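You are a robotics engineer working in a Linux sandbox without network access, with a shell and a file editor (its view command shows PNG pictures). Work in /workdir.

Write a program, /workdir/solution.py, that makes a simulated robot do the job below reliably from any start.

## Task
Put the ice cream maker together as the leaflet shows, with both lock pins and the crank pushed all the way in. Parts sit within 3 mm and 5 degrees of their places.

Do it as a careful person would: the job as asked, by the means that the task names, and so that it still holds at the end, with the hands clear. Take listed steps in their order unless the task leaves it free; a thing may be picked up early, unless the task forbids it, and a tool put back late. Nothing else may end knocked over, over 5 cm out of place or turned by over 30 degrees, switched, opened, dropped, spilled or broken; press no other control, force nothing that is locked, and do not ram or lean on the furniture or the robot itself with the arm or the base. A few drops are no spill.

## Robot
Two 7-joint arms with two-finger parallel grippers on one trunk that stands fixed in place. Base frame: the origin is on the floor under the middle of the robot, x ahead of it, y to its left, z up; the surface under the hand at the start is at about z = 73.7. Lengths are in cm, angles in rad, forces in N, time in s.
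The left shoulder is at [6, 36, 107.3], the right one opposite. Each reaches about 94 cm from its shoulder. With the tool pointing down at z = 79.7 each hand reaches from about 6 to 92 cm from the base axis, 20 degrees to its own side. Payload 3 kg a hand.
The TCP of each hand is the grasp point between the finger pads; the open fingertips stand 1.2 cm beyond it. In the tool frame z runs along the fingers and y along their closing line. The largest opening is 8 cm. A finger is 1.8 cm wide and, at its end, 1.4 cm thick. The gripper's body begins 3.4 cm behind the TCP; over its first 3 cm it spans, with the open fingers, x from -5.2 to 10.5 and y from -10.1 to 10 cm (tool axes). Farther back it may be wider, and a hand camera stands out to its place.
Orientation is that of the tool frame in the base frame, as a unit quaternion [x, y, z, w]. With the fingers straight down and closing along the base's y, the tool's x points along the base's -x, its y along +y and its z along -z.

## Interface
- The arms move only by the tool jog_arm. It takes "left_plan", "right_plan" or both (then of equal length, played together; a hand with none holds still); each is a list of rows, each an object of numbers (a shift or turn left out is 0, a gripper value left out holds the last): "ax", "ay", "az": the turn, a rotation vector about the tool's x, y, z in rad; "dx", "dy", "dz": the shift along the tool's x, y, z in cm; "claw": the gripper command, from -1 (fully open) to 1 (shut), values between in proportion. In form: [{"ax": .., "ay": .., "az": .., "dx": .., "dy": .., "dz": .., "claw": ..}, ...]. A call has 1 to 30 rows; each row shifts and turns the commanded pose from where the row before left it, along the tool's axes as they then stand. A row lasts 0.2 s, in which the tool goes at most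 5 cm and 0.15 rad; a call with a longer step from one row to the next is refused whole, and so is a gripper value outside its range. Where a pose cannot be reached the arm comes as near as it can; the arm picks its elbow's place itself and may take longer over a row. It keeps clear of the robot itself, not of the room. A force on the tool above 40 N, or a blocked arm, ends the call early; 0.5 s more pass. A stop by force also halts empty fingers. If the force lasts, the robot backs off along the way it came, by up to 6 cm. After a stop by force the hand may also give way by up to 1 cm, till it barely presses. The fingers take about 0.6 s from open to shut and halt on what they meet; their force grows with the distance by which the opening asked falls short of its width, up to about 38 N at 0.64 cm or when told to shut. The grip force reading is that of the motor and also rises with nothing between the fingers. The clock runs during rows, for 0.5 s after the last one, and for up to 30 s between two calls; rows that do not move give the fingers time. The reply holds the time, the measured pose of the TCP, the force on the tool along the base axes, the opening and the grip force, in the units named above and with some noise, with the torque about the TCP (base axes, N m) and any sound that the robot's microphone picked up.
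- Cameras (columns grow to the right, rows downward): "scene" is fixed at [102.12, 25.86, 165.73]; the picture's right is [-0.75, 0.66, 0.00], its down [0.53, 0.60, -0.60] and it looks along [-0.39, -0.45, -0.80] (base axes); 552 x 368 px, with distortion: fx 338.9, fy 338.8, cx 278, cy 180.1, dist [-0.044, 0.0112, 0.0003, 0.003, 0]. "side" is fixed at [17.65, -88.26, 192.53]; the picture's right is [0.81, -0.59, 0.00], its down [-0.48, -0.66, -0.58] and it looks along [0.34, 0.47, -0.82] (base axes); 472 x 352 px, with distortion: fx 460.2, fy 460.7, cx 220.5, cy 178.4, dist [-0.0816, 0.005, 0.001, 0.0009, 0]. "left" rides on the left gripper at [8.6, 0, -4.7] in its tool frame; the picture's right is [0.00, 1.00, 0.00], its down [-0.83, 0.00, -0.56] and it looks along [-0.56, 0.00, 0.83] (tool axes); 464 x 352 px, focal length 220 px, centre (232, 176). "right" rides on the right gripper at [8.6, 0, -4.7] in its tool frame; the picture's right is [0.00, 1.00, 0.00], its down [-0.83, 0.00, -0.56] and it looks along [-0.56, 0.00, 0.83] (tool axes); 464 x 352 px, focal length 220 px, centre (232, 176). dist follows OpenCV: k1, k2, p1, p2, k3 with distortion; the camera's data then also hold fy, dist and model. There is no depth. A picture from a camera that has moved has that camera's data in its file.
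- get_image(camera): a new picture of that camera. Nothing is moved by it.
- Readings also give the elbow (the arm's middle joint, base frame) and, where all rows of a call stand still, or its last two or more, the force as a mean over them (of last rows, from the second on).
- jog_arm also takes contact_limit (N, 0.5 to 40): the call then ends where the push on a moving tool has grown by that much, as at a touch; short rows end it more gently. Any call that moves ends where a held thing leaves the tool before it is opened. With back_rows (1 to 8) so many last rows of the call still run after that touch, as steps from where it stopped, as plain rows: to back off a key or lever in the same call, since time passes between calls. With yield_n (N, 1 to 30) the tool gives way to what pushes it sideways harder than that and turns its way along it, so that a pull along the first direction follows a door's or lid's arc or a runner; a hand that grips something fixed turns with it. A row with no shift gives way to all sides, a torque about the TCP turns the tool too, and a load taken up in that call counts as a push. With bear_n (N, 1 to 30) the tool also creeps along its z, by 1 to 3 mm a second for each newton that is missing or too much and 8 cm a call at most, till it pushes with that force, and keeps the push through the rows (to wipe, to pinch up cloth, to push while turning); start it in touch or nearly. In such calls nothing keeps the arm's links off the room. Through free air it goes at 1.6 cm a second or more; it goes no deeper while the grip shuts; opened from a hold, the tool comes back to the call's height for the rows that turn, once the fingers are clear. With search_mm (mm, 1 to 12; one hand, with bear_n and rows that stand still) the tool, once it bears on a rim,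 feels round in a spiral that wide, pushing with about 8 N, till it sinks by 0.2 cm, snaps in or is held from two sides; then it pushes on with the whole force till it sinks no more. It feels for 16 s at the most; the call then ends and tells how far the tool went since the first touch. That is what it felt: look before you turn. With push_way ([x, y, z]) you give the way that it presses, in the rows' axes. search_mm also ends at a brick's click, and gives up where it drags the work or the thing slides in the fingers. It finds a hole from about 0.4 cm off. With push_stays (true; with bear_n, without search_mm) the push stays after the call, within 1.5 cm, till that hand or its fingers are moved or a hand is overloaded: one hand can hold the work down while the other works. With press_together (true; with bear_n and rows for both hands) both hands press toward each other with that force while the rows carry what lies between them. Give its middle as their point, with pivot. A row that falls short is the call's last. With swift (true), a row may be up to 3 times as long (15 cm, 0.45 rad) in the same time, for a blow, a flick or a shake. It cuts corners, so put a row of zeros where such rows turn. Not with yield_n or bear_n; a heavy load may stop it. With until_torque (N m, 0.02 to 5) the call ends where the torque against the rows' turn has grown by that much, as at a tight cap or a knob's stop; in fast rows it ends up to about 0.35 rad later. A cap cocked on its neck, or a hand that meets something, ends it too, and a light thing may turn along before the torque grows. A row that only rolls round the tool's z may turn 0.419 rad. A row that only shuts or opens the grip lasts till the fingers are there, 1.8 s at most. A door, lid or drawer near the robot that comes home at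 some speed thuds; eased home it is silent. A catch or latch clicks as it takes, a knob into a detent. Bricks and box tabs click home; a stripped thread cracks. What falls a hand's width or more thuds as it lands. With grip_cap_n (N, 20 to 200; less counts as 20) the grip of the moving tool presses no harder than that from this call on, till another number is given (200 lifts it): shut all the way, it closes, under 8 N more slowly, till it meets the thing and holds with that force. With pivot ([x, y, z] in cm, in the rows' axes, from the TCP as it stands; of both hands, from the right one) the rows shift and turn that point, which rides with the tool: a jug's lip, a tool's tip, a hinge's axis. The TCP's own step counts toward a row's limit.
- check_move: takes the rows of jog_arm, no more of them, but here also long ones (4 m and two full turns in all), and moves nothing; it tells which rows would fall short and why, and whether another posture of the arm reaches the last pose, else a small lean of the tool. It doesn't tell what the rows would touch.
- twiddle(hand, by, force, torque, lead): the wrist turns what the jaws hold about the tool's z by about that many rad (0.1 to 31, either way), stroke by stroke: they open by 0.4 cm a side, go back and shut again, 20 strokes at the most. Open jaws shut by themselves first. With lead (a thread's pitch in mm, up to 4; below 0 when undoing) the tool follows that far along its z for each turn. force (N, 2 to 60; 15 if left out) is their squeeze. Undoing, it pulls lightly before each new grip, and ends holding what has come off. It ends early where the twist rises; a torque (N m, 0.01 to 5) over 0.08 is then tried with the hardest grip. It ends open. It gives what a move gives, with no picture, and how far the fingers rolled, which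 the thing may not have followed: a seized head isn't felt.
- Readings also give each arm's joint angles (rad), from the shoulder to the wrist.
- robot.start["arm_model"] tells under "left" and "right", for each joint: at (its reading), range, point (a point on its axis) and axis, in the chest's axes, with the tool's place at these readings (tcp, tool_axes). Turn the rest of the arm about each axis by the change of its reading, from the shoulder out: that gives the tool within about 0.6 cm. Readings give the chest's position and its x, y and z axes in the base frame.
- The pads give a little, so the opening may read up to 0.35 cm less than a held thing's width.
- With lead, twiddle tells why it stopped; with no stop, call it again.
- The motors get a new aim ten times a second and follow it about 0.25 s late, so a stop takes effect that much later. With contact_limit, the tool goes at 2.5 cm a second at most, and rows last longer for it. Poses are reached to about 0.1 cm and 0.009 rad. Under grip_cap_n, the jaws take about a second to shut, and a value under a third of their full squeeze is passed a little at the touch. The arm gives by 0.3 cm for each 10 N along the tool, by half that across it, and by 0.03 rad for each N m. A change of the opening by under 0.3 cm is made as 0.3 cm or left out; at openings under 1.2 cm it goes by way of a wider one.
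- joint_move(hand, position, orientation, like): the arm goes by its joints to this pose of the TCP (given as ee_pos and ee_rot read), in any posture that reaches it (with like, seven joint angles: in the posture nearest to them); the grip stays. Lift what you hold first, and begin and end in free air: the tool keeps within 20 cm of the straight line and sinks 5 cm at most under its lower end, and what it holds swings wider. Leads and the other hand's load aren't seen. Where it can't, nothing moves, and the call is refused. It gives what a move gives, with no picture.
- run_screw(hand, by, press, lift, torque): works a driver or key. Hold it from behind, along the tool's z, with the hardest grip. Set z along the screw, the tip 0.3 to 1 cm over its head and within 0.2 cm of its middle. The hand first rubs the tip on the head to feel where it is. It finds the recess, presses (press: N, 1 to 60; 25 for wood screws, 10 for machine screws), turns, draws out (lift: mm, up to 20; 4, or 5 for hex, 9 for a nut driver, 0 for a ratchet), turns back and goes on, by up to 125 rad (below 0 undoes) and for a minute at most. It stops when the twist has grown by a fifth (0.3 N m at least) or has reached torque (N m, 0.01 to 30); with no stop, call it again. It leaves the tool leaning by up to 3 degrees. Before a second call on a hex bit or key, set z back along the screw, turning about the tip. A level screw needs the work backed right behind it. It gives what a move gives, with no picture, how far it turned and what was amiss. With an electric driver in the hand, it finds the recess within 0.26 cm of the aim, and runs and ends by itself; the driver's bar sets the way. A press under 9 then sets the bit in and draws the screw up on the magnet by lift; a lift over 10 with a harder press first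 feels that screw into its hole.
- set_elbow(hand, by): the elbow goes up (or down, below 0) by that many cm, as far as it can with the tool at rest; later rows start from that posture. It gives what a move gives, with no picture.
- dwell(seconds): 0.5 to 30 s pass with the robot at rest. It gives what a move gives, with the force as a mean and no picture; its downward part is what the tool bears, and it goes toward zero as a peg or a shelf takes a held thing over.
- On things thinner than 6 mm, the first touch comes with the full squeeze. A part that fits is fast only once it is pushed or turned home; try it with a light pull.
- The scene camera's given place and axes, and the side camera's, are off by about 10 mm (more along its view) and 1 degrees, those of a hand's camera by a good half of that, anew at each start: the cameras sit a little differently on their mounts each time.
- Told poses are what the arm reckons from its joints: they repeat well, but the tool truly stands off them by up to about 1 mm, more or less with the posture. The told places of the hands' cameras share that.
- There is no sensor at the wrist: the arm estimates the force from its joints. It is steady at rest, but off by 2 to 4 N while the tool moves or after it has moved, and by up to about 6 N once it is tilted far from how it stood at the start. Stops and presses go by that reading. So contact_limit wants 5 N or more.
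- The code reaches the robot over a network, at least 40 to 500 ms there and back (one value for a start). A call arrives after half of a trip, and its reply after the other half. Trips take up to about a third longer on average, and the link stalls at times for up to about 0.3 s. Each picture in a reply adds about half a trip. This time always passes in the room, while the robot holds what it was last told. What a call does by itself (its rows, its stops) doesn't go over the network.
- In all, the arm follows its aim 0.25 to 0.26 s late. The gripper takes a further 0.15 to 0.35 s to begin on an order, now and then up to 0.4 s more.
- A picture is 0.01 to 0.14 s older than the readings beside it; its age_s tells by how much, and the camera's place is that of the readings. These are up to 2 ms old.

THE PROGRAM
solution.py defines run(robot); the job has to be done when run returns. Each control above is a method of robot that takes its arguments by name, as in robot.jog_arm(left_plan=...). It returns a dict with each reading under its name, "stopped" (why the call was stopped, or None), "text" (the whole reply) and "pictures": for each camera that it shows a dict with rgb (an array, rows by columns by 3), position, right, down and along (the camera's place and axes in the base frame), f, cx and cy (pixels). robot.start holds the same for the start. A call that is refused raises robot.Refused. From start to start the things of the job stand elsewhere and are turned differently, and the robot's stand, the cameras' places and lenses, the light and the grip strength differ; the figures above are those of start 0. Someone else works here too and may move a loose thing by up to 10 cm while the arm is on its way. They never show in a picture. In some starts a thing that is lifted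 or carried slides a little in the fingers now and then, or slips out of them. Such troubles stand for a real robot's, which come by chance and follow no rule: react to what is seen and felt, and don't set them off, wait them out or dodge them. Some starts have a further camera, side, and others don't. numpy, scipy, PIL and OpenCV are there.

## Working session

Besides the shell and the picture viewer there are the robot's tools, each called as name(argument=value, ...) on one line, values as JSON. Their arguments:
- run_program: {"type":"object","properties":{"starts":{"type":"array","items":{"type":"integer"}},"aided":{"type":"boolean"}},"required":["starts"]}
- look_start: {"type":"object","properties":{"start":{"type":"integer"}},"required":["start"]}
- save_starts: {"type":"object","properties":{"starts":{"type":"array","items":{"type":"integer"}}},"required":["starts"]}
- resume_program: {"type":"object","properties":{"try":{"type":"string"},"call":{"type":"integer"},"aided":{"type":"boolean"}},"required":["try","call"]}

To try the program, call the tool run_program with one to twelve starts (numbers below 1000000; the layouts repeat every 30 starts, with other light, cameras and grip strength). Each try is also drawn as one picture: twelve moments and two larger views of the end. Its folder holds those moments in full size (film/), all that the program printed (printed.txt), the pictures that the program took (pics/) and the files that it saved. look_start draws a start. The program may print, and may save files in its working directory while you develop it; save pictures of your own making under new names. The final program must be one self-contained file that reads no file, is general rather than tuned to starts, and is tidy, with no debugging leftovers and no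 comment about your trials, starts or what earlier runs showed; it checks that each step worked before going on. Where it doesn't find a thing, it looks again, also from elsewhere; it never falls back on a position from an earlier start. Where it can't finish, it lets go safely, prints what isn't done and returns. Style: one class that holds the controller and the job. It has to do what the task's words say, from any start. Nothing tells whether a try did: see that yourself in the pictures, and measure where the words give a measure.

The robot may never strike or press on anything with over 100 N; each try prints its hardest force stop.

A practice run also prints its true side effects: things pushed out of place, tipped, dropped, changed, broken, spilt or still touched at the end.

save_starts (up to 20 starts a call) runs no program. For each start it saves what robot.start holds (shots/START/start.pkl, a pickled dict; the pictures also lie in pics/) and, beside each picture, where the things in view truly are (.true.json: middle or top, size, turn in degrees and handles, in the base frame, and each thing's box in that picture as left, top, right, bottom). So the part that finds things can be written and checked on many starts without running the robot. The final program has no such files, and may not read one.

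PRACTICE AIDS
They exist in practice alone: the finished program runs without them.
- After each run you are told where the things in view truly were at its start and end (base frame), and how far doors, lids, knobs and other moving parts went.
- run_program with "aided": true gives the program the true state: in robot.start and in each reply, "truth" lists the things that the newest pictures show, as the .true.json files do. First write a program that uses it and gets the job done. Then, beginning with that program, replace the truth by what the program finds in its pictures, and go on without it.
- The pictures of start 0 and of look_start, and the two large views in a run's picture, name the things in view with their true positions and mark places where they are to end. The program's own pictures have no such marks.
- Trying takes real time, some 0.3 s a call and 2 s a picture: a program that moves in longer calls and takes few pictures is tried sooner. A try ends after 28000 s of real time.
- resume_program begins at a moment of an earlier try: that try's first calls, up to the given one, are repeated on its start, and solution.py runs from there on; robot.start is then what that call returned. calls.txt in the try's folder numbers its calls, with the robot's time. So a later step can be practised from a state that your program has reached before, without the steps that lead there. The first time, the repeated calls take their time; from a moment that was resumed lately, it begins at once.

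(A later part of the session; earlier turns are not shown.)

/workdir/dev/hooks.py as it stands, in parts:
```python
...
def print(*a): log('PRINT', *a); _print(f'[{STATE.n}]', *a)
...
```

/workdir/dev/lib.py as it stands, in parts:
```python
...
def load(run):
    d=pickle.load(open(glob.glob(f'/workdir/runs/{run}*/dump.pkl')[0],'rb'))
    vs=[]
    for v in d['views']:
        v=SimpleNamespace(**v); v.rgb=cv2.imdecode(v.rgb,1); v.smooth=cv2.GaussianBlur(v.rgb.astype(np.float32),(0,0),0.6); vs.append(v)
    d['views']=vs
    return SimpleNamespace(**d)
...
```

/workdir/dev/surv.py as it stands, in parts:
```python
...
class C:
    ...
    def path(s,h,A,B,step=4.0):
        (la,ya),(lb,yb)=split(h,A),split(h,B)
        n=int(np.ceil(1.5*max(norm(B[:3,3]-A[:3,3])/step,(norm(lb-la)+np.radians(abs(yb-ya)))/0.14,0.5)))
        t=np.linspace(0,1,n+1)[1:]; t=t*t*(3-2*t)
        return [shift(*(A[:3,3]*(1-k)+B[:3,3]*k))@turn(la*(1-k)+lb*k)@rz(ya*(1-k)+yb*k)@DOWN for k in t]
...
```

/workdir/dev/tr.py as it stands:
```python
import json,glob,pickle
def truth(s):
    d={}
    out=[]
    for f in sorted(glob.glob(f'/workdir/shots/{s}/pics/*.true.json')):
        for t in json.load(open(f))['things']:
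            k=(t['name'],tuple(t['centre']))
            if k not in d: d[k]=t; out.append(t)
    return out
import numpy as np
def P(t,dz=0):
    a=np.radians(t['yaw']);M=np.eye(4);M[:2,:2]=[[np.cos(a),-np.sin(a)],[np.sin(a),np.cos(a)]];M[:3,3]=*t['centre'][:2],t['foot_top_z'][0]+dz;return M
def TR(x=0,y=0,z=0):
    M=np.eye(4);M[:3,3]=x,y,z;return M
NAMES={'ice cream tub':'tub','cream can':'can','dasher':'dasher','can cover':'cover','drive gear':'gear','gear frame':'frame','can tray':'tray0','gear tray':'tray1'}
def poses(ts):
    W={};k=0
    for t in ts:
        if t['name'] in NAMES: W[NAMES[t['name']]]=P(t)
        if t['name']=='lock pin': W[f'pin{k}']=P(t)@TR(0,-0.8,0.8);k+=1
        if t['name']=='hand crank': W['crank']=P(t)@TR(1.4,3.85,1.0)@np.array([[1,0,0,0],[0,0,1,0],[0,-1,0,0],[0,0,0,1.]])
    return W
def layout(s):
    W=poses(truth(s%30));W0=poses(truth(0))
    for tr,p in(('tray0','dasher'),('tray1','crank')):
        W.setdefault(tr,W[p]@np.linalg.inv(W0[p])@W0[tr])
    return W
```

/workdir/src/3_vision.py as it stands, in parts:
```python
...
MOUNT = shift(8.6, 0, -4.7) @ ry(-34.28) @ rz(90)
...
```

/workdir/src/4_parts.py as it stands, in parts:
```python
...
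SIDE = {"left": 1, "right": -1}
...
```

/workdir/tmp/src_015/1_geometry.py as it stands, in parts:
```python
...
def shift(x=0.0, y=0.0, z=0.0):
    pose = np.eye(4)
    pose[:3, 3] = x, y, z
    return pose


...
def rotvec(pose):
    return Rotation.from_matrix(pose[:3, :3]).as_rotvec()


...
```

```bash
cd /workdir && sed -n 331,800p src/5_job.py
```

```text
                for hand, side in SIDE.items():
                    views += self.look_at(hand, np.array([72, 32 * side, self.table]), 40)
                if not self.seek(name, views):
                    raise RuntimeError(f"the {name} is nowhere to be seen")
            self.table = self.poses["tub"][2, 3]
        self.face_label(views, 0 * SAME)
        self.poses["tray 1"], self.poses["tray 2"] = sorted((self.poses["tray 1"], self.poses["tray 2"]), key=lambda p: -p[1, 3])
        self.racks = np.concatenate([self.cloud(name) for name in ("dasher", "pin 1", "pin 2", "crank")])
        spots = spots[abs(spots[:, 2] - self.table - 20) < 17]
        spots = spots[cKDTree(self.obstacles("tray 1", "tray 2")).query(spots)[0] > 6]
        spots = spots[cKDTree(spots).query(spots, [12])[0][:, 0] < 3]
        if len(spots) > 1:
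            groups = fclusterdata(spots, 7, "distance")
            self.clutter = spots[groups == np.bincount(groups).argmax()]

    def see_held(self, guesses=()):
        """Measures how the held part sits in the fingers; gives the picture, with the part as a blind spot."""
        held, view = self.held, self.picture(self.held.hand)
        kind = kind_of(held.name)

        def best_fit(starts):
            return max((fit(SHAPES[kind], view.tool @ start, [view], view.tool, (0.2, 0.1, 0.25, 1.5, 3, 2))
                        for start in starts), key=lambda result: result[1])

        pose, share = best_fit([held.pose, *guesses])
        if kind == "pin" or share < 0.8 * held.share:
            # A pin is seen end on, where a wide search for its tilt would go astray.
            swings = [SAME] if kind == "pin" else [shift(x) @ ry(a) for x, a in product((-0.4, 0, 0.4), (-16, -8, 0, 8, 16))]
            rival, rival_share = best_fit([shift(z=z) @ swing @ held.pose for z, swing in product((-0.2, 0.2, 0.5), swings)])
            if rival_share > 1.1 * share:
                pose, share = rival, rival_share
        held.pose, held.share = inv(view.tool) @ pose, share
        view.blind = np.concatenate([view.blind, transform(pose, SHAPES[kind].triangles)])
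        return view

    # ------------------------------------------------------------ the tub's place

    def inside(self, spots, *names):
        """How far each spot lies inside a band stretched round some things."""
        sides = ConvexHull(np.concatenate([self.cloud(name) for name in names])[:, :2]).equations
        return -(spots @ sides[:, :2].T + sides[:, 2]).max(1)

    def station_costs(self, tubs):
        """What the steps still to do cost the arms with the tub at each of these poses."""
        def best(hand, tools):
            return self.strain(hand, tubs[:, None] @ np.array(tools)).min(1).clip(0, 50)

        # The right hand works before the label, which must therefore not face the left arm.
        facing = wrap(heading(tubs[:, :2, 1].T) - heading((tubs[:, :3, 3] - self.shoulders["left"]).T))
        costs = [((58 - abs(facing)).clip(0) / 6) ** 2,
                 best("right", [STEPS["crank"].seat @ shift(z=-7.5) @ fork for fork in FORKS])]
        for name, job in STEPS.items():
            if name not in self.done and job.braces:
                grip = pointing(90, 20) if name != "crank" else shift(y=-1.75) @ pointing(90, 20)
                costs += [best(job.hand, [shift(*-job.way * back) @ job.seat @ grip]) for back in (0, job.run + 1)]
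                costs.append(best(OTHER[job.hand], job.braces))
                costs.append(3 * (21 - norm((tubs - self.poses[name])[:, :2, 3], axis=1)).clip(0) * (name not in self.riders()))
            elif name not in self.done:
                costs.append(best(job.hand, [shift(z=28) @ pointing(a, p) for a, p in product((0, 180), (-15, 0, 15))]))
        return np.transpose(costs)

    def choose_station(self):
        """A free place and a turn for the tub where both arms work best, with a free straight way to it."""
        here = self.poses["tub"][:2, 3]
        spots = here + np.array(list(product(np.arange(-30, 12, 1.5), np.arange(-21, 22, 1.5))))
        low = cKDTree(self.obstacles("tub", *self.done)[:, :2])
        way = np.min([low.query(here + k * (spots - here))[0] for k in np.linspace(0, 1, 12)], axis=0)
        free = (self.inside(spots, *TRAY.values()) > 5.5) & (low.query(spots)[0] > 8.5) & (way >= min(7.8, low.query(here)[0] - 0.1))
        for name in STEPS:
            if name not in self.done:
                free &= norm(spots - self.poses[name][:2, 3], axis=1) > 18
        tubs = np.array([shift(*spot, self.table) @ rz(yaw) for spot in [here, *spots[free]] for yaw in range(-110, 31, 10)])
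        return tubs[np.argmin(self.station_costs(tubs).sum(1) + 0.05 * norm(tubs[:, :2, 3] - here, axis=1))]

    def slide_tub(self, goal):
        """Slides and turns the tub toward a pose, as far as one hold goes."""
        def way(grip, part):
            tub = self.poses["tub"]
            angle = wrap(heading(goal[:, 0]) - heading(tub[:, 0])) * part
            return [shift(*k * (goal - tub)[:2, 3]) @ tub @ rz(k * angle) @ grip.pose for k in np.linspace(0, 1, 7)]

        holds = GRIPS["framed tub" if "frame" in self.done else "tub"]
        own, others, options = self.cloud("tub"), self.obstacles("tub", "frame"), []
        for hand, grip, part in product(SIDE, holds, (1, 0.5, 0)):
            tools = way(grip, part)
            cost = self.strain(hand, tools).max() + 20 * (1 - part) + grip.pose[2, 3]
            if cost < np.inf:
                cost += max(self.crowding(hand, tools[0], grip.opening, others, own),
                            *(self.crowding(hand, tool, grip.opening, self.obstacles("tub", *self.done)) for tool in tools))
                options.append((cost, hand, grip, part))
        for cost, hand, grip, part in sorted(options, key=lambda option: option[0])[:12]:
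            self.park(OTHER[hand])
            if cost < np.inf and self.reachable(hand, *way(grip, part)):
                break
        else:
            raise RuntimeError("there is no hold to move the tub by")
        self.take_hold("tub", hand, grip)
        tools = way(grip, part)
        path = [pose for a, b in zip(tools, tools[1:]) for pose in self.line(hand, a, b, np.linspace(0.2, 1, 5))]
        self.play(hand, self.rows(hand, path))
        self.place("tub", self.tool(hand) @ inv(grip.pose))
        self.set_fingers(hand, grip.opening)
        self.locate("tub", hand)

    def arrange_tub(self):
        """Brings the tub to where both hands reach all that is left to do."""
        for _ in range(4):
            goal = self.choose_station()
            now, then = self.station_costs(np.array([self.poses["tub"], goal]))
            if now.max() < then.max() + (4 if self.done else 2):
                return
            self.slide_tub(goal)

    # ------------------------------------------------------------ handling parts

    def take_hold(self, name, hand, grip, stand_off=5):
        """Comes near, makes sure that the thing is still there, and shuts the fingers on it."""
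        self.set_fingers(hand, grip.opening)
        self.travel(hand, self.raised(hand, self.poses[name] @ grip.pose @ shift(z=-stand_off)))
        for approach in (self.move, self.settle):
            if not self.refit(name, [self.picture(hand)], (0.4, 0.4, 0.08, 0.5, 0.5, 3)):
                raise RuntimeError(f"the {name} is no longer where it was")
            tool = self.poses[name] @ grip.pose
            approach(hand, tool @ shift(z=-4))
        if self.feel(hand, (tool - self.tool(hand))[:3, 3], 7):
            if norm((tool - self.tool(hand))[:3, 3]) > 0.5:
                tips = [(0, side * (grip.opening / 2 + 0.7), 1.2) for side in (1, -1)]
                self.clutter = np.concatenate([self.clutter, transform(self.tool(hand), tips)])
                raise RuntimeError(f"the fingers met something on the way to the {name}")
            self.move(hand, self.tool(hand) @ shift(z=-0.15))
        self.set_fingers(hand, 0)
        if not -0.2 - 0.15 * grip.width < self.opening(hand) - grip.width < 0.4 + 0.1 * grip.width:
            self.set_fingers(hand, grip.opening)
            raise RuntimeError(f"the fingers did not get the {name}")
        return SimpleNamespace(name=name, hand=hand, pose=inv(self.tool(hand)) @ self.poses[name], width=self.opening(hand),
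                               share=0.6, fetched=grip.cost >= FETCH)

    def pick(self, name):
        for hand in (STEPS[name].hand, OTHER[STEPS[name].hand]):
            self.park(OTHER[hand])
            grip = self.choose_grip(name, hand)
            if grip:
                break
        else:
            raise RuntimeError(f"no hand can get at the {name}")
        self.held = self.take_hold(name, hand, grip)
        self.move(hand, shift(z=3) @ self.tool(hand), pace=1)
        self.move(hand, self.raised(hand, self.tool(hand)), pace=3.5)
        centred = shift(*-transform(self.held.pose, grip.pose[2, 3] * UP)) @ self.held.pose
        self.see_held([centred @ guess for guess in grip.guesses])

    def release(self, back=0 * UP):
        """Opens the fingers a little and draws them off the part."""
        held, self.held = self.held, None
        self.poses[held.name] = self.tool(held.hand) @ held.pose
        self.set_fingers(held.hand, held.width + 1.0)
        self.move(held.hand, shift(*back) @ self.tool(held.hand) @ shift(z=-4), pace=1.5)

    def set_down(self):
        """Puts the held part on the free spot from which it is best taken anew, or else back where it was."""
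        name, hand, in_hand = self.held.name, self.held.hand, self.held.pose
        self.park(OTHER[hand])
        taker, others = STEPS[name].hand, self.obstacles(name)
        places = np.array([self.poses[name], *(self.free_places(name) if name != "dasher" else [])])
        tools = places @ inv(in_hand)
        costs = self.rate(hand, tools, self.held.width + 1, others) + 100 * (np.arange(len(places)) == 0)
        onward = self.seat_costs(name, taker)
        handy = self.strain(taker, [shift(*place[:3, 3]) @ DOWN for place in places]) < 1
        for i in np.flatnonzero(handy & (costs < 100))[:25]:
            costs[i] += min(0, (self.grip_costs(name, taker, places[i]) + onward).min() - 50)
        best = self.cheapest(hand, tools, costs)
        if best is None:
            raise RuntimeError(f"there is no place to put the {name} down")
        self.travel(hand, shift(z=5) @ tools[best])
        self.see_held()
        self.settle(hand, shift(z=5) @ places[best] @ inv(self.held.pose))
        self.feel(hand, -6.5 * UP, 7, 0.25)
        self.release()
        self.poses[name] = places[best]

    def hand_over(self):
        """Lets the other hand take the held part by a grip that serves at the seat; tells whether there was one."""
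        name, giver, taker = self.held.name, self.held.hand, OTHER[self.held.hand]
        spot = shift(*self.poses["tub"][:3, 3] + [0, 0, 36])
        offers = [spot @ rz(-SIDE[giver] * way) @ pointing(0, lean) @ rz(roll)
                  for way, lean, roll in product((45, 70, 95), (45, 65), range(0, 360, 45))]
        onward = self.seat_costs(name, taker)
        onward[onward >= FETCH] = np.inf
        takes = [self.grip_costs(name, taker, offer @ self.held.pose, transform(offer, HAND_CLOUD)) + onward for offer in offers]
        self.park(taker)
        best = self.cheapest(giver, offers, self.strain(giver, offers) + np.min(takes, axis=1))
        if best is None:
            return False
        self.travel(giver, offers[best])
        self.see_held()
        origin, self.poses[name] = self.poses[name], self.tool(giver) @ self.held.pose
        try:
            held = self.take_hold(name, taker, GRIPS[kind_of(name)][takes[best].argmin()], 12)
            self.release()
        finally:
            self.poses[name] = origin
        self.held = held
        self.park(giver)
        self.see_held()
        return True

    def aim(self, name, seat):
        """Measures the part and the tub in the same pictures, and lines the part up just short of its way in."""
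        job, hand = STEPS[name], self.held.hand

        def ready(back):
            return self.poses["tub"] @ shift(*-job.way * (job.run + back)) @ seat @ inv(self.held.pose)

        views = []
        for aside in (-4, 4):
            tool = shift(z=4) @ ready(1.5) @ shift(y=aside)
            tools = [shift(*nearer * unit((self.shoulders[hand] - tool[:3, 3])[:2])) @ tool for nearer in (0, 3, 6)]
            tool = tools[np.argmin(self.strain(hand, tools) + [0, 3, 6])]
            (self.move if views else self.travel)(hand, tool)
            views.append(self.see_held())
        if not self.refit("tub", views, (0.4, 0.4, 0.1, 0.2, 0.2, 3)):
            raise RuntimeError("the tub is no longer where it was")
        self.move(hand, ready(0.8), pace=2)
        self.see_held()
        self.settle(hand, ready(0.5))

    def short_by(self, name):
        """How far the held part still has to go to its seat."""
        job = STEPS[name]
        return (job.seat - inv(self.poses["tub"]) @ self.tool(self.held.hand) @ self.held.pose)[:3, 3] @ job.way

    def lower_in(self, name, seat):
        hand = self.held.hand
        self.aim(name, seat)
        if self.short_by(name) < 6 or not self.feel(hand, -UP * (self.short_by(name) - 2.5), 8, 0.5):
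            self.settle(hand, self.poses["tub"] @ shift(z=self.short_by(name)) @ seat @ inv(self.held.pose))
            if not self.feel(hand, -UP * (self.short_by(name) + 0.8), 9, 0.2):
                raise RuntimeError(f"the {name} meets no seat")
        if self.short_by(name) > 0.3:
            self.feel_round(hand, -UP, 12)
        if self.short_by(name) > 1.0:
            raise RuntimeError(f"the {name} does not go in")
        self.release()

    def brace(self, name, pushing):
        """Sets the other hand's fingertips behind the tub, in line with a push by the tool at the pose pushing."""
        job = STEPS[name]
        hand = OTHER[job.hand]
        self.park(job.hand)
        best = self.cheapest(hand, self.poses["tub"] @ job.braces, self.brace_costs(name, pushing))
        if best is None:
            raise RuntimeError("the other hand cannot get behind the tub")
        self.set_fingers(hand, 0)
        self.travel(hand, self.poses["tub"] @ shift(*job.way * 1.5 + 3 * UP) @ job.braces[best])
        if not self.refit("tub", [self.picture(hand)], (0.3, 0.3, 0.05, 0, 0, 2)):
            raise RuntimeError("the tub is no longer where it was")
        self.move(hand, self.poses["tub"] @ shift(*job.way) @ job.braces[best], pace=2)
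        self.settle(hand, self.poses["tub"] @ job.braces[best])

    def push_home(self, name, distance):
        """Pushes over the distance against the fit's drag, on till the stop is felt, and eases off again."""
        job = STEPS[name]
        way, before = self.poses["tub"][:3, :3] @ job.way, self.force(job.hand)
        if not self.feel(job.hand, way * distance, 24, 0.25):
            self.feel(job.hand, way * 3, 12, 0.12)
        back = np.clip(0.06 * (before - self.force(job.hand)) @ way, 0, 1.5)
        self.move(job.hand, shift(*-way * back) @ self.tool(job.hand), pace=0.4)

    def unbrace(self, name):
        job = STEPS[name]
        hand = OTHER[job.hand]
        self.move(hand, shift(*self.poses["tub"][:3, :3] @ job.way * 1.5) @ self.tool(hand), pace=0.6)

    def push_in(self, name, seat):
        job, hand = STEPS[name], self.held.hand
        self.brace(name, self.poses["tub"] @ seat @ inv(self.held.pose))
        self.aim(name, seat)
        way, start = self.poses["tub"][:3, :3] @ job.way, self.tool(hand)
        if self.feel(hand, way * 2.2, 11, 0.1):
            self.feel_round(hand, way, 16)
            if self.short_by(name) > job.run - 1.5:
                self.move(hand, shift(*-way) @ start, pace=0.5)
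                raise RuntimeError(f"the {name} missed its hole")
        self.push_home(name, max(self.short_by(name), 0.1))
        self.unbrace(name)
        self.release(-way)

    def press_in(self, name):
        """Pushes a pin or the crank that sticks out, with the shut fingertips."""
        job, short = STEPS[name], self.seat_error(name)[0]
        tools = self.poses["tub"] @ job.seat @ job.presses
        best = self.cheapest(job.hand, tools, self.rate(job.hand, tools, 0, self.obstacles(name), self.cloud(name)))
        if best is None:
            raise RuntimeError(f"the hand cannot get at the {name}")
        self.brace(name, tools[best])
        self.set_fingers(job.hand, 0)
        start = self.poses["tub"] @ shift(*-job.way * (short + 1)) @ job.seat @ job.presses[best]
        self.travel(job.hand, start)
        self.push_home(name, short + 1)
        self.move(job.hand, start, pace=0.6)
        self.unbrace(name)

    def seat_error(self, name):
        """How far a part stands short of its seat and beside it, and by what angle its axis is off."""
        job = STEPS[name]
        pose = inv(job.seat) @ inv(self.poses["tub"]) @ self.poses[name]
        centre = job.way * (SHAPES[kind_of(name)].middle @ job.way)
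        gap = centre - transform(pose, centre)
        return gap @ job.way, norm(np.cross(gap, job.way)), between(pose[:3, :3] @ job.way, job.way)

    def is_seated(self, name):
        short, beside, angle = self.seat_error(name)
        return -0.6 < short < 0.35 and beside < 0.5 and angle < 5

    def inspect(self, name, hand):
        """Looks at the tub and the part just put there; tells whether it sits in its seat."""
        job = STEPS[name]
        views = self.look_at(hand, transform(self.poses["tub"], job.seat[:3, 3] * [0.5, 0.5, 0] + 13 * UP), 22)
        if not self.refit("tub", views, (0.5, 0.5, 0.1, 0, 0, 4)):
            raise RuntimeError("the tub is no longer where it was")
        seat = self.poses["tub"] @ job.seat
        starts = [self.poses[name], shift(*(seat - self.poses[name])[:3, 3]) @ self.poses[name]]
        if job.braces:
            swings = range(-96, 97, 6) if name == "crank" else (0,)
            starts += [seat @ shift(*-job.way * short) @ rx(angle) for short, angle in product((0, 0.8), swings)]
        return self.refit(name, views, (0.3, 0.3, 0.3, 2, 2, 3), starts) and self.is_seated(name)

    def hang_crank(self):
        """Leads the crank's handle to the bottom, as the leaflet shows it."""
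        job = STEPS["crank"]
        hand, hub = job.hand, self.poses["tub"] @ job.seat
        angle = np.degrees(rotvec(inv(hub) @ self.poses["crank"])[0])
        if abs(angle) < 2.5:
            return
        arcs = [hub @ rx(a) @ shift(z=-7.5) @ rx(-a) for a in np.linspace(angle, 0, 5)]
        tools = arcs[-1] @ np.array(FORKS)
        best = self.cheapest(hand, tools, self.rate(hand, tools, 4, self.obstacles("crank"), self.cloud("crank", hub)))
        if best is None:
            raise RuntimeError("the hand cannot get at the crank's handle")
        self.set_fingers(hand, 4)
        self.travel(hand, arcs[0] @ FORKS[best] @ shift(z=-4))
        self.feel(hand, (arcs[0] @ FORKS[best] - self.tool(hand))[:3, 3], 7)
        self.set_fingers(hand, 2.4)
        self.move(hand, *(pose @ FORKS[best] for pose in arcs[1:]), pace=0.6)
        self.settle(hand, tools[best])
        self.set_fingers(hand, 4)
        self.move(hand, self.tool(hand) @ shift(z=-4), pace=1.5)
        self.inspect("crank", hand)

    def recover(self):
        """Notes a part that was lost or has shifted badly, and lifts both hands clear."""
        held = self.held
        if held and self.opening(held.hand) < 0.15:
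            self.poses[held.name], self.held = shift(*self.tool(held.hand)[:2, 3], self.table + 0.6), None
        elif held and (self.opening(held.hand) < held.width / 2 or held.share < 0.15):
            held.width, held.fetched = self.opening(held.hand), True
        for hand in SIDE:
            self.move(hand, self.raised(hand, self.tool(hand)), pace=2)

    def choose_seat(self):
        """The pose in the tub that the held part is best brought to, or None if it has to be taken anew."""
        held = self.held
        self.park(OTHER[held.hand])
        seats, tools, costs = self.seatings(held.name, held.hand, held.pose, held.width)
        best = None if held.fetched else self.cheapest(held.hand, tools, costs)
        return None if best is None else seats[best]

    def attempt(self, name):
        """Takes a part a stage further; tells whether it then sits in its seat."""
        job = STEPS[name]
        if not self.held:
            self.arrange_tub()
            self.locate(name, job.hand)
            if job.braces and name in self.riders():
                self.press_in(name)
                return self.inspect(name, job.hand)
            if self.is_seated(name):
                return True
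            self.pick(name)
        seat = self.choose_seat()
        if seat is None and name in ("dasher", "frame") and self.hand_over():
            seat = self.choose_seat()
        if seat is None:
            self.set_down()
            return False
        hand = self.held.hand
        (self.push_in if job.braces else self.lower_in)(name, seat)
        return self.inspect(name, hand)

    def install(self, name):
        for retry in range(6):
            try:
                if retry:
                    self.locate("tub", OTHER[self.held.hand] if self.held else STEPS[name].hand)
                if self.attempt(name):
                    self.done.append(name)
                    return
            except (RuntimeError, self.robot.Refused) as mishap:
                print(f"{name}: {mishap}")
                self.recover()
        raise RuntimeError(f"the {name} could not be fitted")

    def run(self):
        try:
            self.survey()
            for name in STEPS:
                self.install(name)
            self.hang_crank()
        except (RuntimeError, self.robot.Refused) as mishap:
            print(f"Stopped: {mishap}. Not done: {', '.join(name for name in STEPS if name not in self.done)}")
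        for hand in SIDE:
            self.park(hand)


def run(robot):
    Assembler(robot).run()
```

```bash
cd /workdir && cat dev/hooks.py dev/miss.py dev/build.sh dev/ed.py dev/lg.sh; echo ------; cat dev/lib.py; echo -----; cat dev/show.py; echo ----; cat dev/plan.py; echo ----; cat dev/mounts.py; ls shots
```

```text
# ================= development logging (not part of the final program)
import pickle, time, traceback, sys
np.set_printoptions(suppress=True, precision=2, linewidth=220)
LOG = []; VIEWS = []; FITS = []; STATE = SimpleNamespace(truth=None, n=0, job=None, last={})
TN = {'ice cream tub': 'tub', 'cream can': 'can', 'dasher': 'dasher', 'can cover': 'cover', 'drive gear': 'gear', 'gear frame': 'frame', 'can tray': 'tray', 'gear tray': 'tray', 'lock pin': 'pin', 'hand crank': 'crank'}
def log(*a): LOG.append(f'[{STATE.n}] ' + ' '.join(map(str, a)))
class Spy:
    def __init__(s, r): s.r = r; s.start = r.start; s.Refused = r.Refused
    def __getattr__(s, k):
        def f(**kw):
            o = getattr(s.r, k)(**kw); STATE.n += 1
            STATE.truth = o.get('truth') or STATE.truth
            extra = [l[:260] for l in o['text'].split('\n') if not l.startswith(('left_', 'right_', 'clock', 'chest', 'left joints allow', 'right joints allow', 'every row', 'stops so far'))]
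            if k == 'jog_arm':
                h = 'left' if 'left_plan' in kw else 'right'; rows = kw[h + '_plan']
                who = '>'.join(f.name for f in traceback.extract_stack()[-7:-1] if f.name not in ('play', 'w', 'run', 'install', 'attempt'))
                log('   .', h[0], who, len(rows), 't', o['clock'], np.array(o[h + '_ee_pos']), 'F', np.array(o[h + '_wrist_force']).round(), 'w', o[h + '_grip_width'], o[h + '_grip_force'],
                    {a: b for a, b in kw.items() if 'plan' not in a} or '', f"Fo {np.round(o[OTHER[h] + '_wrist_force'])} {o[OTHER[h] + '_ee_pos']}" if 'push' in who and 'aim' not in who and '>brace' not in who else '', ('!! ' + ' | '.join(extra)) if extra else '')
            elif k != 'get_image' and extra: log('   .', k, extra)
            return o
        return f
_mv = make_view
def make_view(picture, opening, correction=SAME):
    v = _mv(picture, opening, correction); v.id = len(VIEWS); v.truth = STATE.truth; v.name = str(STATE.n); VIEWS.append(v); return v
def versus(kind, pose, truth):
    kind = kind.split()[-1]; c = transform(pose, SHAPES[kind].middle); ts = [t for t in truth or [] if TN.get(t['name']) == kind]
    if not ts: return f'at {c}'
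    t = min(ts, key=lambda t: norm(c - t['centre']))
    return f"err {c - t['centre']} yaw {wrap(heading(pose[:, 0]) - t['yaw']):.1f} tilt {between(pose[:3, 2], UP):.1f}/{t['tilt']}"
_fit = fit
def fit(shape, pose, views, axes, spread, blind=(), reach=8):
    r = _fit(shape, pose, views, axes, spread, blind, reach); k = next(k for k in SHAPES if SHAPES[k] is shape)
    FITS.append(dict(n=STATE.n, kind=k, pose=pose, views=[v.id for v in views], axes=axes, spread=spread, reach=reach, out=r, world=dict(STATE.job.poses), held=STATE.job.held and STATE.job.held.name, by='fit_from' if any(sys._getframe(i).f_code.co_name == 'best_fit' for i in (1, 2)) else 'refit')); return r
def hook(name, after=None, before=None):
    f = getattr(Assembler, name)
    def w(s, *a, **kw):
        n = len(FITS)
        if before: log(before(s, *a))
        r = f(s, *a, **kw)
        if after: log(after(s, r, FITS[n:], *a))
        return r
    setattr(Assembler, name, w)
def fits_line(fs):
    if not fs: return 'no candidates'
    b = max(fs, key=lambda f: f['out'][1])
    return f"{b['kind']} n={len(fs)} v={len(b['views'])} share {b['out'][1]:.2f} moved {norm((b['out'][0] - b['pose'])[:3, 3]):.2f} " + versus(b['kind'], b['out'][0], sum([VIEWS[i].truth or [] for i in b['views'][::-1]], []))
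hook('refit', lambda s, r, fs, *a: f"  refit {'ok' if r else 'FAIL'} " + fits_line(fs))
hook('see_held', lambda s, r, fs, *a: '  held ' + fits_line(fs) + f' inhand {s.held.pose[:3, 3]}')
hook('choose_grip', lambda s, r, fs, n, h: f'  grip {n} {h} ' + ('None' if r is None else f'{r.pose[:3, 3]} lean {np.degrees(s.posture(h, s.poses[n] @ r.pose)[0]).round()} roll {s.posture(h, s.poses[n] @ r.pose)[2]:.0f} strain {s.strain(h, s.poses[n] @ r.pose):.1f}'))
hook('slide_tub', before=lambda s, g: f'SLIDE {s.poses["tub"][:2, 3]} {heading(s.poses["tub"][:, 0]):.0f} -> {g[:2, 3]} {heading(g[:, 0]):.0f} {s.station_costs(g[None])[0].round(1)}')
hook('hand_over', lambda s, r, fs: f'HANDOVER {r}', lambda s: 'HANDOVER')
hook('set_down', before=lambda s: 'SETDOWN')
SNAPS = {}
def snap(s): SNAPS[STATE.n] = pickle.dumps({k: v for k, v in vars(s).items() if k not in ('robot', 'readings')} | {'readings': {k: v for k, v in s.readings.items() if k != 'pictures'}})
hook('attempt', before=lambda s, n: snap(s) or f'ATTEMPT {n} t={s.readings["clock"]}')
hook('choose_seat', before=lambda s: snap(s) or '  SEAT')
hook('release', before=lambda s, *a: f'  release short {s.short_by(s.held.name):.2f}')
hook('inspect', lambda s, r, fs, n, h: f'INSPECT {n} {r} {np.array(s.seat_error(n))} {(inv(STEPS[n].seat) @ inv(s.poses["tub"]) @ s.poses[n])[:3, 3]}')
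_print = print
def print(*a): log('PRINT', *a); _print(f'[{STATE.n}]', *a)
def begin(robot): return Assembler(robot)
def work(job): job.run()
def run(robot):
    job = STATE.job = begin(Spy(robot)); t = time.process_time()
    try: work(job)
    except Exception: _print(traceback.format_exc()[-450:])
    finally:
        _print('cpu', round(time.process_time() - t), 'pics', len(VIEWS), 'done', len(job.done))
        open('log.txt', 'w').write('\n'.join(LOG) + '\n')
        for v in VIEWS: v.smooth = None; v.blind = v.blind.astype('f4'); v.rgb = cv2.imencode('.png', v.rgb)[1]
        pickle.dump(dict(views=[vars(v) for v in VIEWS], fits=FITS, clutter=job.clutter, table=job.table, snaps=SNAPS), open('dump.pkl', 'wb'))

_aim = Assembler.aim
OFF = {'pin 1': [(0, 0, 0.5)], 'pin 2': [(0.5, 0, 0)], 'crank': [(0, 0, -0.6)]}
def aim(s, name, seat):
    _aim(s, name, seat)
    if OFF.get(name):
        s.settle(s.held.hand, shift(*s.poses['tub'][:3, :3] @ OFF[name].pop()) @ s.tool(s.held.hand)); log('OFFSET')
Assembler.aim = aim
hook('feel_round', lambda s, r, fs, *a: f'ROUND short {s.short_by(s.held.name):.2f}', lambda s, *a: f'ROUND from {s.short_by(s.held.name):.2f}')
#!/bin/sh
cd /workdir; cat src/[0-9]_*.py "$@" > solution.py; python3 -c "import ast;ast.parse(open('solution.py').read())"; wc -l solution.py
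import glob
def rep(old,new,n=1):
    hits=[f for f in glob.glob('/workdir/src/*.py')+['/workdir/dev/hooks.py'] if old in open(f).read()]
    assert len(hits)==1,(len(hits),old)
    s=open(hits[0]).read(); assert s.count(old)==n,(s.count(old),old)
    open(hits[0],'w').write(s.replace(old,new))
def method(name,new):
    """replace a whole method of the class"""
    import re
    f='/workdir/src/5_job.py'; s=open(f).read()
    m=re.search(r'^    def %s\(.*?(?=^    def |^    # ---|^\ndef )'%name,s,re.S|re.M); assert m,name
    open(f,'w').write(s[:m.start()]+(new.strip('\n')+'\n\n' if new.strip() else '')+s[m.end():])
#!/bin/sh
# lg.sh run from to
awk -F'[][]' -v a=$2 -v b=$3 '$2>=a && $2<=b' /workdir/runs/$1*/log.txt | sed 's/!! stops so far: [0-9]*, the hardest at [0-9]* N//; s/(the readings are from after the stop); the commanded pose is now the measured one//; s/  */ /g; s/contact_limit/cl/' | cut -c1-${4:-220}
------
import sys,glob,json,pickle,time,os
sys.path.insert(0,'/workdir/dev')
for _f in sorted(glob.glob('/workdir/src/[0-9]_*.py')): exec(compile(open(_f).read(),_f,'exec'))
import tr
np.set_printoptions(suppress=True,precision=2,linewidth=200)
def loadpic(f):
    c=json.load(open(f.replace('.png','.json'))); c['rgb']=cv2.imread(f)[:,:,::-1].copy(); return c
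def runviews(run,h,skip0=False,n=99):
    fs=[f for f in sorted(glob.glob(f'/workdir/runs/{run}/pics/*{h}.png')) if not(skip0 and '/000_' in f)][:n]
    vs=[make_view(loadpic(f),8.0) for f in fs]
    cf=f'/workdir/tmp/cal2_{run}_{h}.pkl'
    if not os.path.exists(cf): pickle.dump(calibrate(vs),open(cf,'wb'))
    C,cloud=pickle.load(open(cf,'rb'))
    for v,f in zip(vs,fs): v.pose=v.told@C; v.name=os.path.basename(f)[:-4]
    return vs,cloud
def overlay(view,items,size=460,margin=12,blind=(),dots=True,gamma=1.3):
    P=[visible_marks(SHAPES[k],p,view.pose[:3,3],np.concatenate([view.blind,*blind]))[0] for k,p in items]
    uv=[project(view,p) for p in P]; a=np.concatenate(uv); a=a[in_picture(view,a,0)]
    if not len(a): return np.zeros((size,size,3),'u1')
    c=(a.min(0)+a.max(0))/2; w=(a.max(0)-a.min(0)).max()+2*margin; s=size/w
    A=np.array([[s,0,size/2-s*c[0]],[0,s,size/2-s*c[1]]])
    im=cv2.warpAffine(np.ascontiguousarray(view.rgb[:,:,::-1]),A,(size,size),flags=cv2.INTER_CUBIC)
    im=(255*(im/255)**(1/gamma)).astype('u1')
    if dots:
        for u,col in zip(uv,[(255,255,0),(255,0,255),(0,255,255)]*9):
            for p in u@A[:,:2].T+A[:,2]:
                if abs(p).max()<5000: cv2.circle(im,tuple(np.round(p*16).astype(int)),12,col,-1,cv2.LINE_AA,4)
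    cv2.putText(im,getattr(view,'name',''),(3,14),0,0.45,(0,255,255),1)
    return im
def sheet(ims,cols,out='/workdir/tmp/a.png'):
    ims=list(ims)
    while len(ims)%cols: ims.append(ims[0]*0)
    cv2.imwrite(out,np.vstack([np.hstack(ims[i:i+cols]) for i in range(0,len(ims),cols)]))
def kind(n): return n.rstrip('01')
def err(A,B):
    return np.r_[A[:3,3]-B[:3,3],np.degrees(rotvec(A@inv(B)))]
def closest(vs,k,p,n,maxd=45):
    m=transform(p,SHAPES[k].middle)
    ok=[v for v in vs if in_picture(v,project(v,transform(p,SHAPES[k].cloud))).mean()>0.9 and project(v,m)[1]<260 and norm(v.pose[:3,3]-m)<maxd]
    ok=sorted(ok,key=lambda v:norm(v.pose[:3,3]-m)); out=[]
    for v in ok:
        if all(norm(v.pose[:3,3]-o.pose[:3,3])>3 for o in out): out.append(v)
    return out[:n]
def logtruth(run):
    return tr.poses(list({(t['name'],tuple(t['centre'])):t for l in pickle.load(open(f'/workdir/runs/{run}/log.pkl','rb')) for t in l['truth']}.values()))
def load(run):
    d=pickle.load(open(glob.glob(f'/workdir/runs/{run}*/dump.pkl')[0],'rb'))
    vs=[]
    for v in d['views']:
        v=SimpleNamespace(**v); v.rgb=cv2.imdecode(v.rgb,1); v.smooth=cv2.GaussianBlur(v.rgb.astype(np.float32),(0,0),0.6); vs.append(v)
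    d['views']=vs
    return SimpleNamespace(**d)
def view_at(d,n): return next(v for v in d.views if int(v.name)>=n)
TN = {'ice cream tub': 'tub', 'cream can': 'can', 'dasher': 'dasher', 'can cover': 'cover', 'drive gear': 'gear', 'gear frame': 'frame', 'can tray': 'tray', 'gear tray': 'tray', 'lock pin': 'pin', 'hand crank': 'crank'}
def versus(kind,pose,views):
    c=transform(pose,SHAPES[kind].middle); ts=[t for v in views[::-1] for t in v.truth or [] if TN.get(t['name'])==kind]
    if not ts: return np.full(3,np.nan),None
    t=min(ts,key=lambda t:norm(c-t['centre'])); return c-t['centre'],t
def screens_of(f):
    if f['by']=='fit_from': return []
    mine=min([n for n in f['world'] if kind_of(n)==f['kind']],key=lambda n:norm((f['world'][n]-f['pose'])[:3,3]),default=None)
    return [transform(p,SHAPES[kind_of(n)].triangles) for n,p in f['world'].items() if n!=mine and n!=f['held'] and kind_of(n)!='tray']
def best_fits(d,k):
    g={}
    for f in d.fits:
        if f['kind']==k: g.setdefault((f['n'],tuple(f['views']),tuple(f['spread'])),[]).append(f)
    return [(fs[0] if fs[0]['by']=='fit_from' else max(fs,key=lambda f:f['out'][1])) for fs in g.values()]
def replay(d,f,pose=None):
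    vs=[d.views[i] for i in f['views']]
    p,s=fit(SHAPES[f['kind']],f['pose'] if pose is None else pose,vs,f['axes'],f['spread'],screens_of(f),f['reach'])
    return p,s,versus(f['kind'],p,vs)[0]
-----
# show.py run:n[:kind] ...  overlay of the best fit at call n (last view)
from lib import *
ims=[];ds={}
for a in sys.argv[2:]:
    r,n,*k=a.split(':'); d=ds.get(r) or ds.setdefault(r,load(r))
    fs=[f for f in d.fits if f['n']==int(n) and (not k or f['kind']==k[0])]
    if k and k[0]=='raw':
        v=view_at(d,int(n)); im=cv2.copyMakeBorder(np.ascontiguousarray(v.rgb[:,2:462,::-1]),0,108,0,0,0); cv2.putText(im,v.name,(3,14),0,0.45,(0,255,255),1); ims.append(im); continue
    f=max(fs,key=lambda f:f['out'][1]); v=d.views[f['views'][int(k[1]) if len(k)>1 else -1]]
    ims.append(overlay(v,[(f['kind'],f['out'][0])],blind=screens_of(f),margin=25))
sheet(ims,int(sys.argv[1]))
----
from lib import *
class R:
    start=pickle.load(open('/workdir/shots/0/start.pkl','rb')); Refused=KeyError
    def check_move(s,**k): return {'text':''}
def job_for(s):
    W=tr.layout(s); j=Assembler(R()); j.table=W['tub'][2,3]
    j.poses={{'tray0':'tray 1','tray1':'tray 2','pin0':'pin 1','pin1':'pin 2'}.get(k,k):v for k,v in W.items()}
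    return j
if __name__=='__main__':
  for s in map(int,sys.argv[1:]):
    j=job_for(s); t=time.time(); g=j.choose_station()
    out=f'{s} {j.poses["tub"][:2,3]}->{g[:2,3]} {heading(g[:,0]):.0f} max {j.station_costs(g[None]).max():.1f}@{j.station_costs(g[None]).argmax()} |'
    j.poses['tub']=g
    for n,st in STEPS.items():
        gr=j.choose_grip(n,st.hand)
        if gr is None: out+=f' {n}:NONE'
        else:
            T=j.poses[n]@gr.pose; c=j.seatings(n,st.hand,inv(gr.pose),gr.width)[2]
            out+=f' {n[:3]}:{np.degrees(norm(j.posture(st.hand,T)[0])):.0f}/{j.strain(st.hand,T):.0f}/{c.min():.0f}'
        j.poses[n]=g@st.seat; j.done.append(n)
    print(out,f'{time.time()-t:.0f}s',flush=True)
def job_at(run,n,done=0):
    d=load(run); f=[f for f in d.fits if f['n']>=n][0]; j=Assembler(R()); j.poses=dict(f['world']); j.table=d.table; j.clutter=d.clutter; j.done=list(STEPS)[:done]; j.d=d
    return j
def why(j,hand,T,opening,others,own):
    ev=np.concatenate([others,own]); L=transform(inv(T),ev); near=transform(inv(T),others); near[:,1]=abs(near[:,1])-opening/2-FINGER_FLARE*(-0.3-near[:,2]).clip(0)
    w=j.posture(hand,T)[3]; al=unit(j.shoulders[hand]-w); fo=norm(ev-w-((ev-w)@al).clip(0)[:,None]*al,axis=1).min()
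    return f'strain {j.strain(hand,T):.1f} roll {j.posture(hand,T)[2]:.0f} stretch {norm(w-j.shoulders[hand]):.1f} boxes {np.round([box_distance(b[None],L) for b in HAND_BOXES],1)} fing {box_distance(FINGER_BOX,near):.2f} fore {fo:.0f} low {transform(T,HAND_CORNERS)[:,2].min()-j.table:.1f}'
----
from lib import *
out={}
for r in sorted(glob.glob('/workdir/runs/01[4-7]*/dump.pkl')):
    run=r.split('/')[-2]; d=load(run)
    for h,i0 in (('left',0),('right',7)):
        C=inv(d.views[i0].told)@d.views[i0].pose
        mine=lambda v: np.allclose(inv(v.told)@v.pose,C,atol=1e-6)
        E=[]
        for k in ('can','cover','gear','dasher','frame','pin','crank'):
            for f in best_fits(d,k):
                vs=[d.views[i] for i in f['views']]
                if len(vs)<=2 and f['by']=='refit' and all(map(mine,vs)) and f['out'][1]>0.35:
                    e=versus(k,f['out'][0],vs)[0]
                    if norm(e)<1.2: E.append(np.mean([e@v.tool[:3,:3] for v in vs],0))
        if len(E)<3: continue
        e=np.median(E,0); M=MOUNT@C
        print(run,h[0],len(E),'corr',(M-MOUNT)[:3,3],'err',e)
        out[run,h]=dict(M=M,e=e,n=len(E),ims=[v.rgb for v in d.views[i0:i0+7]],told=[v.told for v in d.views[i0:i0+7]])
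pickle.dump(out,open('/workdir/tmp/mounts.pkl','wb'))
0
1
10
11
12
13
14
15
16
17
18
19
197
2
20
21
22
23
24
25
26
27
28
29
3
4
5
6
7
8
9
```

View /workdir/start0/pics/000_scene.png

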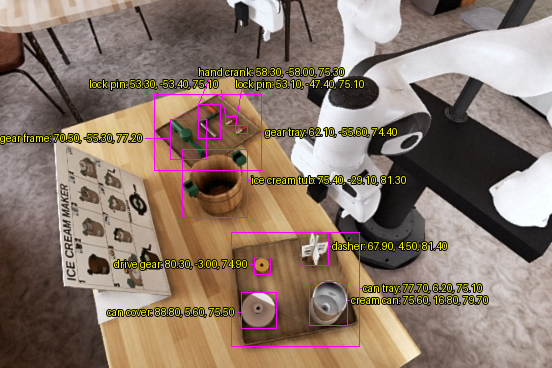

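```bash
cd /workdir && export OMP_NUM_THREADS=1 && cat > tmp/m.py <<'E'
import sys; sys.path.insert(0,'dev')
from lib import *
for s in list(range(30))+[197]:
    st=pickle.load(open(f'shots/{s}/start.pkl','rb')); out=f'{s:3d} '
    for h in SIDE:
        p=st['pictures'][h]
        told=shift(*p['position']); told[:3,:3]=Rotation.from_matrix(np.array([p[k] for k in ('right','down','along')]).T).as_matrix()
        T=shift(*st[h+'_ee_pos']); T[:3,:3]=Rotation.from_quat(st[h+'_ee_rot']).as_matrix()
        M=inv(T)@told
        out+=f'{h[0]} {(M-MOUNT)[:3,3]} {np.degrees(rotvec(M@inv(MOUNT)))} f {p["f"]} {p["cx"]},{p["cy"]} {p["rgb"].shape[:2]}| '
    print(out)
print({k:v for k,v in p.items() if k!='rgb'})
print(st['left_ee_pos'],st['left_ee_rot'])
E
python3 tmp/m.py
```

```text
  0 l [ 0.04  0.01 -0.06] [ 0.07 -0.    0.07] f 220.4 232.0,176.0 (352, 464)| r [-0.    0.    0.04] [ 0.08 -0.02 -0.04] f 220.4 232.0,176.0 (352, 464)| 
  1 l [ 0.05 -0.03 -0.02] [ 0.04 -0.03  0.11] f 220.4 232.0,176.0 (352, 464)| r [0.02 0.   0.05] [0.04 0.   0.08] f 220.4 232.0,176.0 (352, 464)| 
  2 l [ 0.04  0.03 -0.03] [-0.02  0.06 -0.12] f 220.4 232.0,176.0 (352, 464)| r [-0.    0.01  0.05] [-0.03  0.05 -0.06] f 220.4 232.0,176.0 (352, 464)| 
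  3 l [ 0.04  0.01 -0.03] [0.04 0.11 0.02] f 220.4 232.0,176.0 (352, 464)| r [0.01 0.   0.09] [0.02 0.15 0.05] f 220.4 232.0,176.0 (352, 464)| 
  4 l [ 0.03  0.01 -0.05] [-0.05  0.19  0.04] f 220.4 232.0,176.0 (352, 464)| r [-0.01 -0.04  0.11] [ 0.01  0.09 -0.08] f 220.4 232.0,176.0 (352, 464)| 
  5 l [ 0.04 -0.01 -0.06] [0.02 0.19 0.08] f 220.4 232.0,176.0 (352, 464)| r [ 0.01 -0.    0.06] [0.04 0.19 0.12] f 220.4 232.0,176.0 (352, 464)| 
  6 l [ 0.07  0.02 -0.04] [0.07 0.05 0.04] f 220.4 232.0,176.0 (352, 464)| r [ 0.   -0.01  0.06] [0.05 0.   0.03] f 220.4 232.0,176.0 (352, 464)| 
  7 l [ 0.06 -0.02 -0.05] [ 0.01  0.11 -0.05] f 220.4 232.0,176.0 (352, 464)| r [ 0.02 -0.01  0.07] [ 0.01  0.04 -0.14] f 220.4 232.0,176.0 (352, 464)| 
  8 l [ 0.03  0.03 -0.02] [-0.02  0.11  0.15] f 220.4 232.0,176.0 (352, 464)| r [0.03 0.02 0.06] [-0.01  0.14  0.11] f 220.4 232.0,176.0 (352, 464)| 
  9 l [ 0.03  0.   -0.05] [ 0.02  0.08 -0.07] f 220.4 232.0,176.0 (352, 464)| r [0.01 0.   0.07] [ 0.06  0.07 -0.  ] f 220.4 232.0,176.0 (352, 464)| 
 10 l [ 0.04 -0.01 -0.04] [ 0.01  0.13 -0.08] f 220.4 232.0,176.0 (352, 464)| r [0.02 0.01 0.06] [-0.02  0.12 -0.07] f 220.4 232.0,176.0 (352, 464)| 
 11 l [0.06 0.01 0.01] [-0.01  0.02 -0.04] f 220.4 232.0,176.0 (352, 464)| r [ 0.02 -0.01  0.04] [-0.05  0.11  0.03] f 220.4 232.0,176.0 (352, 464)| 
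 12 l [ 0.02  0.01 -0.03] [0.01 0.16 0.03] f 220.4 232.0,176.0 (352, 464)| r [-0.02 -0.03  0.03] [0.06 0.15 0.02] f 220.4 232.0,176.0 (352, 464)| 
 13 l [-0.16  0.    0.28] [ 0.15  0.13 -0.  ] f 220.4 232.0,176.0 (352, 464)| r [-0.07 -0.    0.2 ] [0.16 0.1  0.03] f 220.4 232.0,176.0 (352, 464)| 
 14 l [ 0.02 -0.04 -0.07] [ 0.02  0.06 -0.02] f 220.4 232.0,176.0 (352, 464)| r [0.02 0.02 0.06] [0.01 0.02 0.05] f 220.4 232.0,176.0 (352, 464)| 
 15 l [ 0.02  0.   -0.01] [-0.13  0.12  0.04] f 220.4 232.0,176.0 (352, 464)| r [0.01 0.   0.05] [-0.11  0.16 -0.03] f 220.4 232.0,176.0 (352, 464)| 
 16 l [ 0.06  0.01 -0.02] [0.04 0.04 0.05] f 220.4 232.0,176.0 (352, 464)| r [ 0.01 -0.02  0.06] [ 0.05  0.02 -0.04] f 220.4 232.0,176.0 (352, 464)| 
 17 l [ 0.04  0.02 -0.09] [ 0.08  0.04 -0.01] f 220.4 232.0,176.0 (352, 464)| r [-0.01  0.02  0.08] [0.11 0.09 0.02] f 220.4 232.0,176.0 (352, 464)| 
 18 l [ 0.04  0.01 -0.06] [-0.02  0.09  0.08] f 220.4 232.0,176.0 (352, 464)| r [ 0.02 -0.    0.06] [-0.02  0.11  0.1 ] f 220.4 232.0,176.0 (352, 464)| 
 19 l [ 0.06  0.01 -0.05] [-0.02  0.04  0.05] f 220.4 232.0,176.0 (352, 464)| r [0.   0.02 0.08] [-0.    0.07  0.02] f 220.4 232.0,176.0 (352, 464)| 
 20 l [ 0.02 -0.02 -0.01] [-0.09  0.02 -0.06] f 220.4 232.0,176.0 (352, 464)| r [ 0.   -0.02  0.07] [-0.04  0.05 -0.  ] f 220.4 232.0,176.0 (352, 464)| 
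 21 l [ 0.05  0.01 -0.04] [ 0.01  0.05 -0.05] f 220.4 232.0,176.0 (352, 464)| r [ 0.   -0.01  0.08] [0.01 0.04 0.01] f 220.4 232.0,176.0 (352, 464)| 
 22 l [ 0.04 -0.03  0.  ] [-0.06  0.1   0.05] f 220.4 232.0,176.0 (352, 464)| r [0.   0.02 0.04] [-0.05  0.12  0.02] f 220.4 232.0,176.0 (352, 464)| 
 23 l [ 0.04  0.03 -0.06] [0.1  0.16 0.01] f 220.4 232.0,176.0 (352, 464)| r [-0.03 -0.02  0.06] [0.07 0.13 0.02] f 220.4 232.0,176.0 (352, 464)| 
 24 l [ 0.04  0.02 -0.03] [0.16 0.02 0.03] f 220.4 232.0,176.0 (352, 464)| r [-0.01 -0.03  0.1 ] [ 0.14 -0.03  0.02] f 220.4 232.0,176.0 (352, 464)| 
 25 l [ 0.06 -0.02 -0.02] [-0.02  0.07 -0.02] f 220.4 232.0,176.0 (352, 464)| r [-0.01 -0.01  0.08] [0.04 0.07 0.05] f 220.4 232.0,176.0 (352, 464)| 
 26 l [ 0.05  0.01 -0.04] [-0.01  0.14  0.  ] f 220.4 232.0,176.0 (352, 464)| r [ 0.02 -0.01  0.08] [-0.03  0.11 -0.04] f 220.4 232.0,176.0 (352, 464)| 
 27 l [ 0.05  0.01 -0.01] [0.08 0.08 0.03] f 220.4 232.0,176.0 (352, 464)| r [0.01 0.   0.05] [0.08 0.13 0.03] f 220.4 232.0,176.0 (352, 464)| 
 28 l [ 0.06  0.01 -0.02] [-0.07  0.11  0.02] f 220.4 232.0,176.0 (352, 464)| r [0.03 0.02 0.1 ] [-0.06  0.15  0.04] f 220.4 232.0,176.0 (352, 464)| 
 29 l [ 0.06 -0.   -0.06] [-0.    0.01 -0.08] f 220.4 232.0,176.0 (352, 464)| r [ 0.01 -0.02  0.05] [ 0.    0.08 -0.14] f 220.4 232.0,176.0 (352, 464)| 
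197 l [0.38 0.02 0.2 ] [ 0.14  0.01 -0.05] f 220.4 232.0,176.0 (352, 464)| r [0.03 0.02 0.06] [0.09 0.08 0.03] f 220.4 232.0,176.0 (352, 464)| 
{'position': array([ 48.12, -14.39, 116.9 ]), 'right': array([ 0.,  1., -0.]), 'down': array([0.83, 0.  , 0.56]), 'along': array([ 0.56, -0.  , -0.83]), 'f': 220.4, 'cx': 232.0, 'cy': 176.0, 'age_s': 0.12}
[53.01, 27.3, 109.93] [0.003, 1.0, 0.003, -0.001]
```

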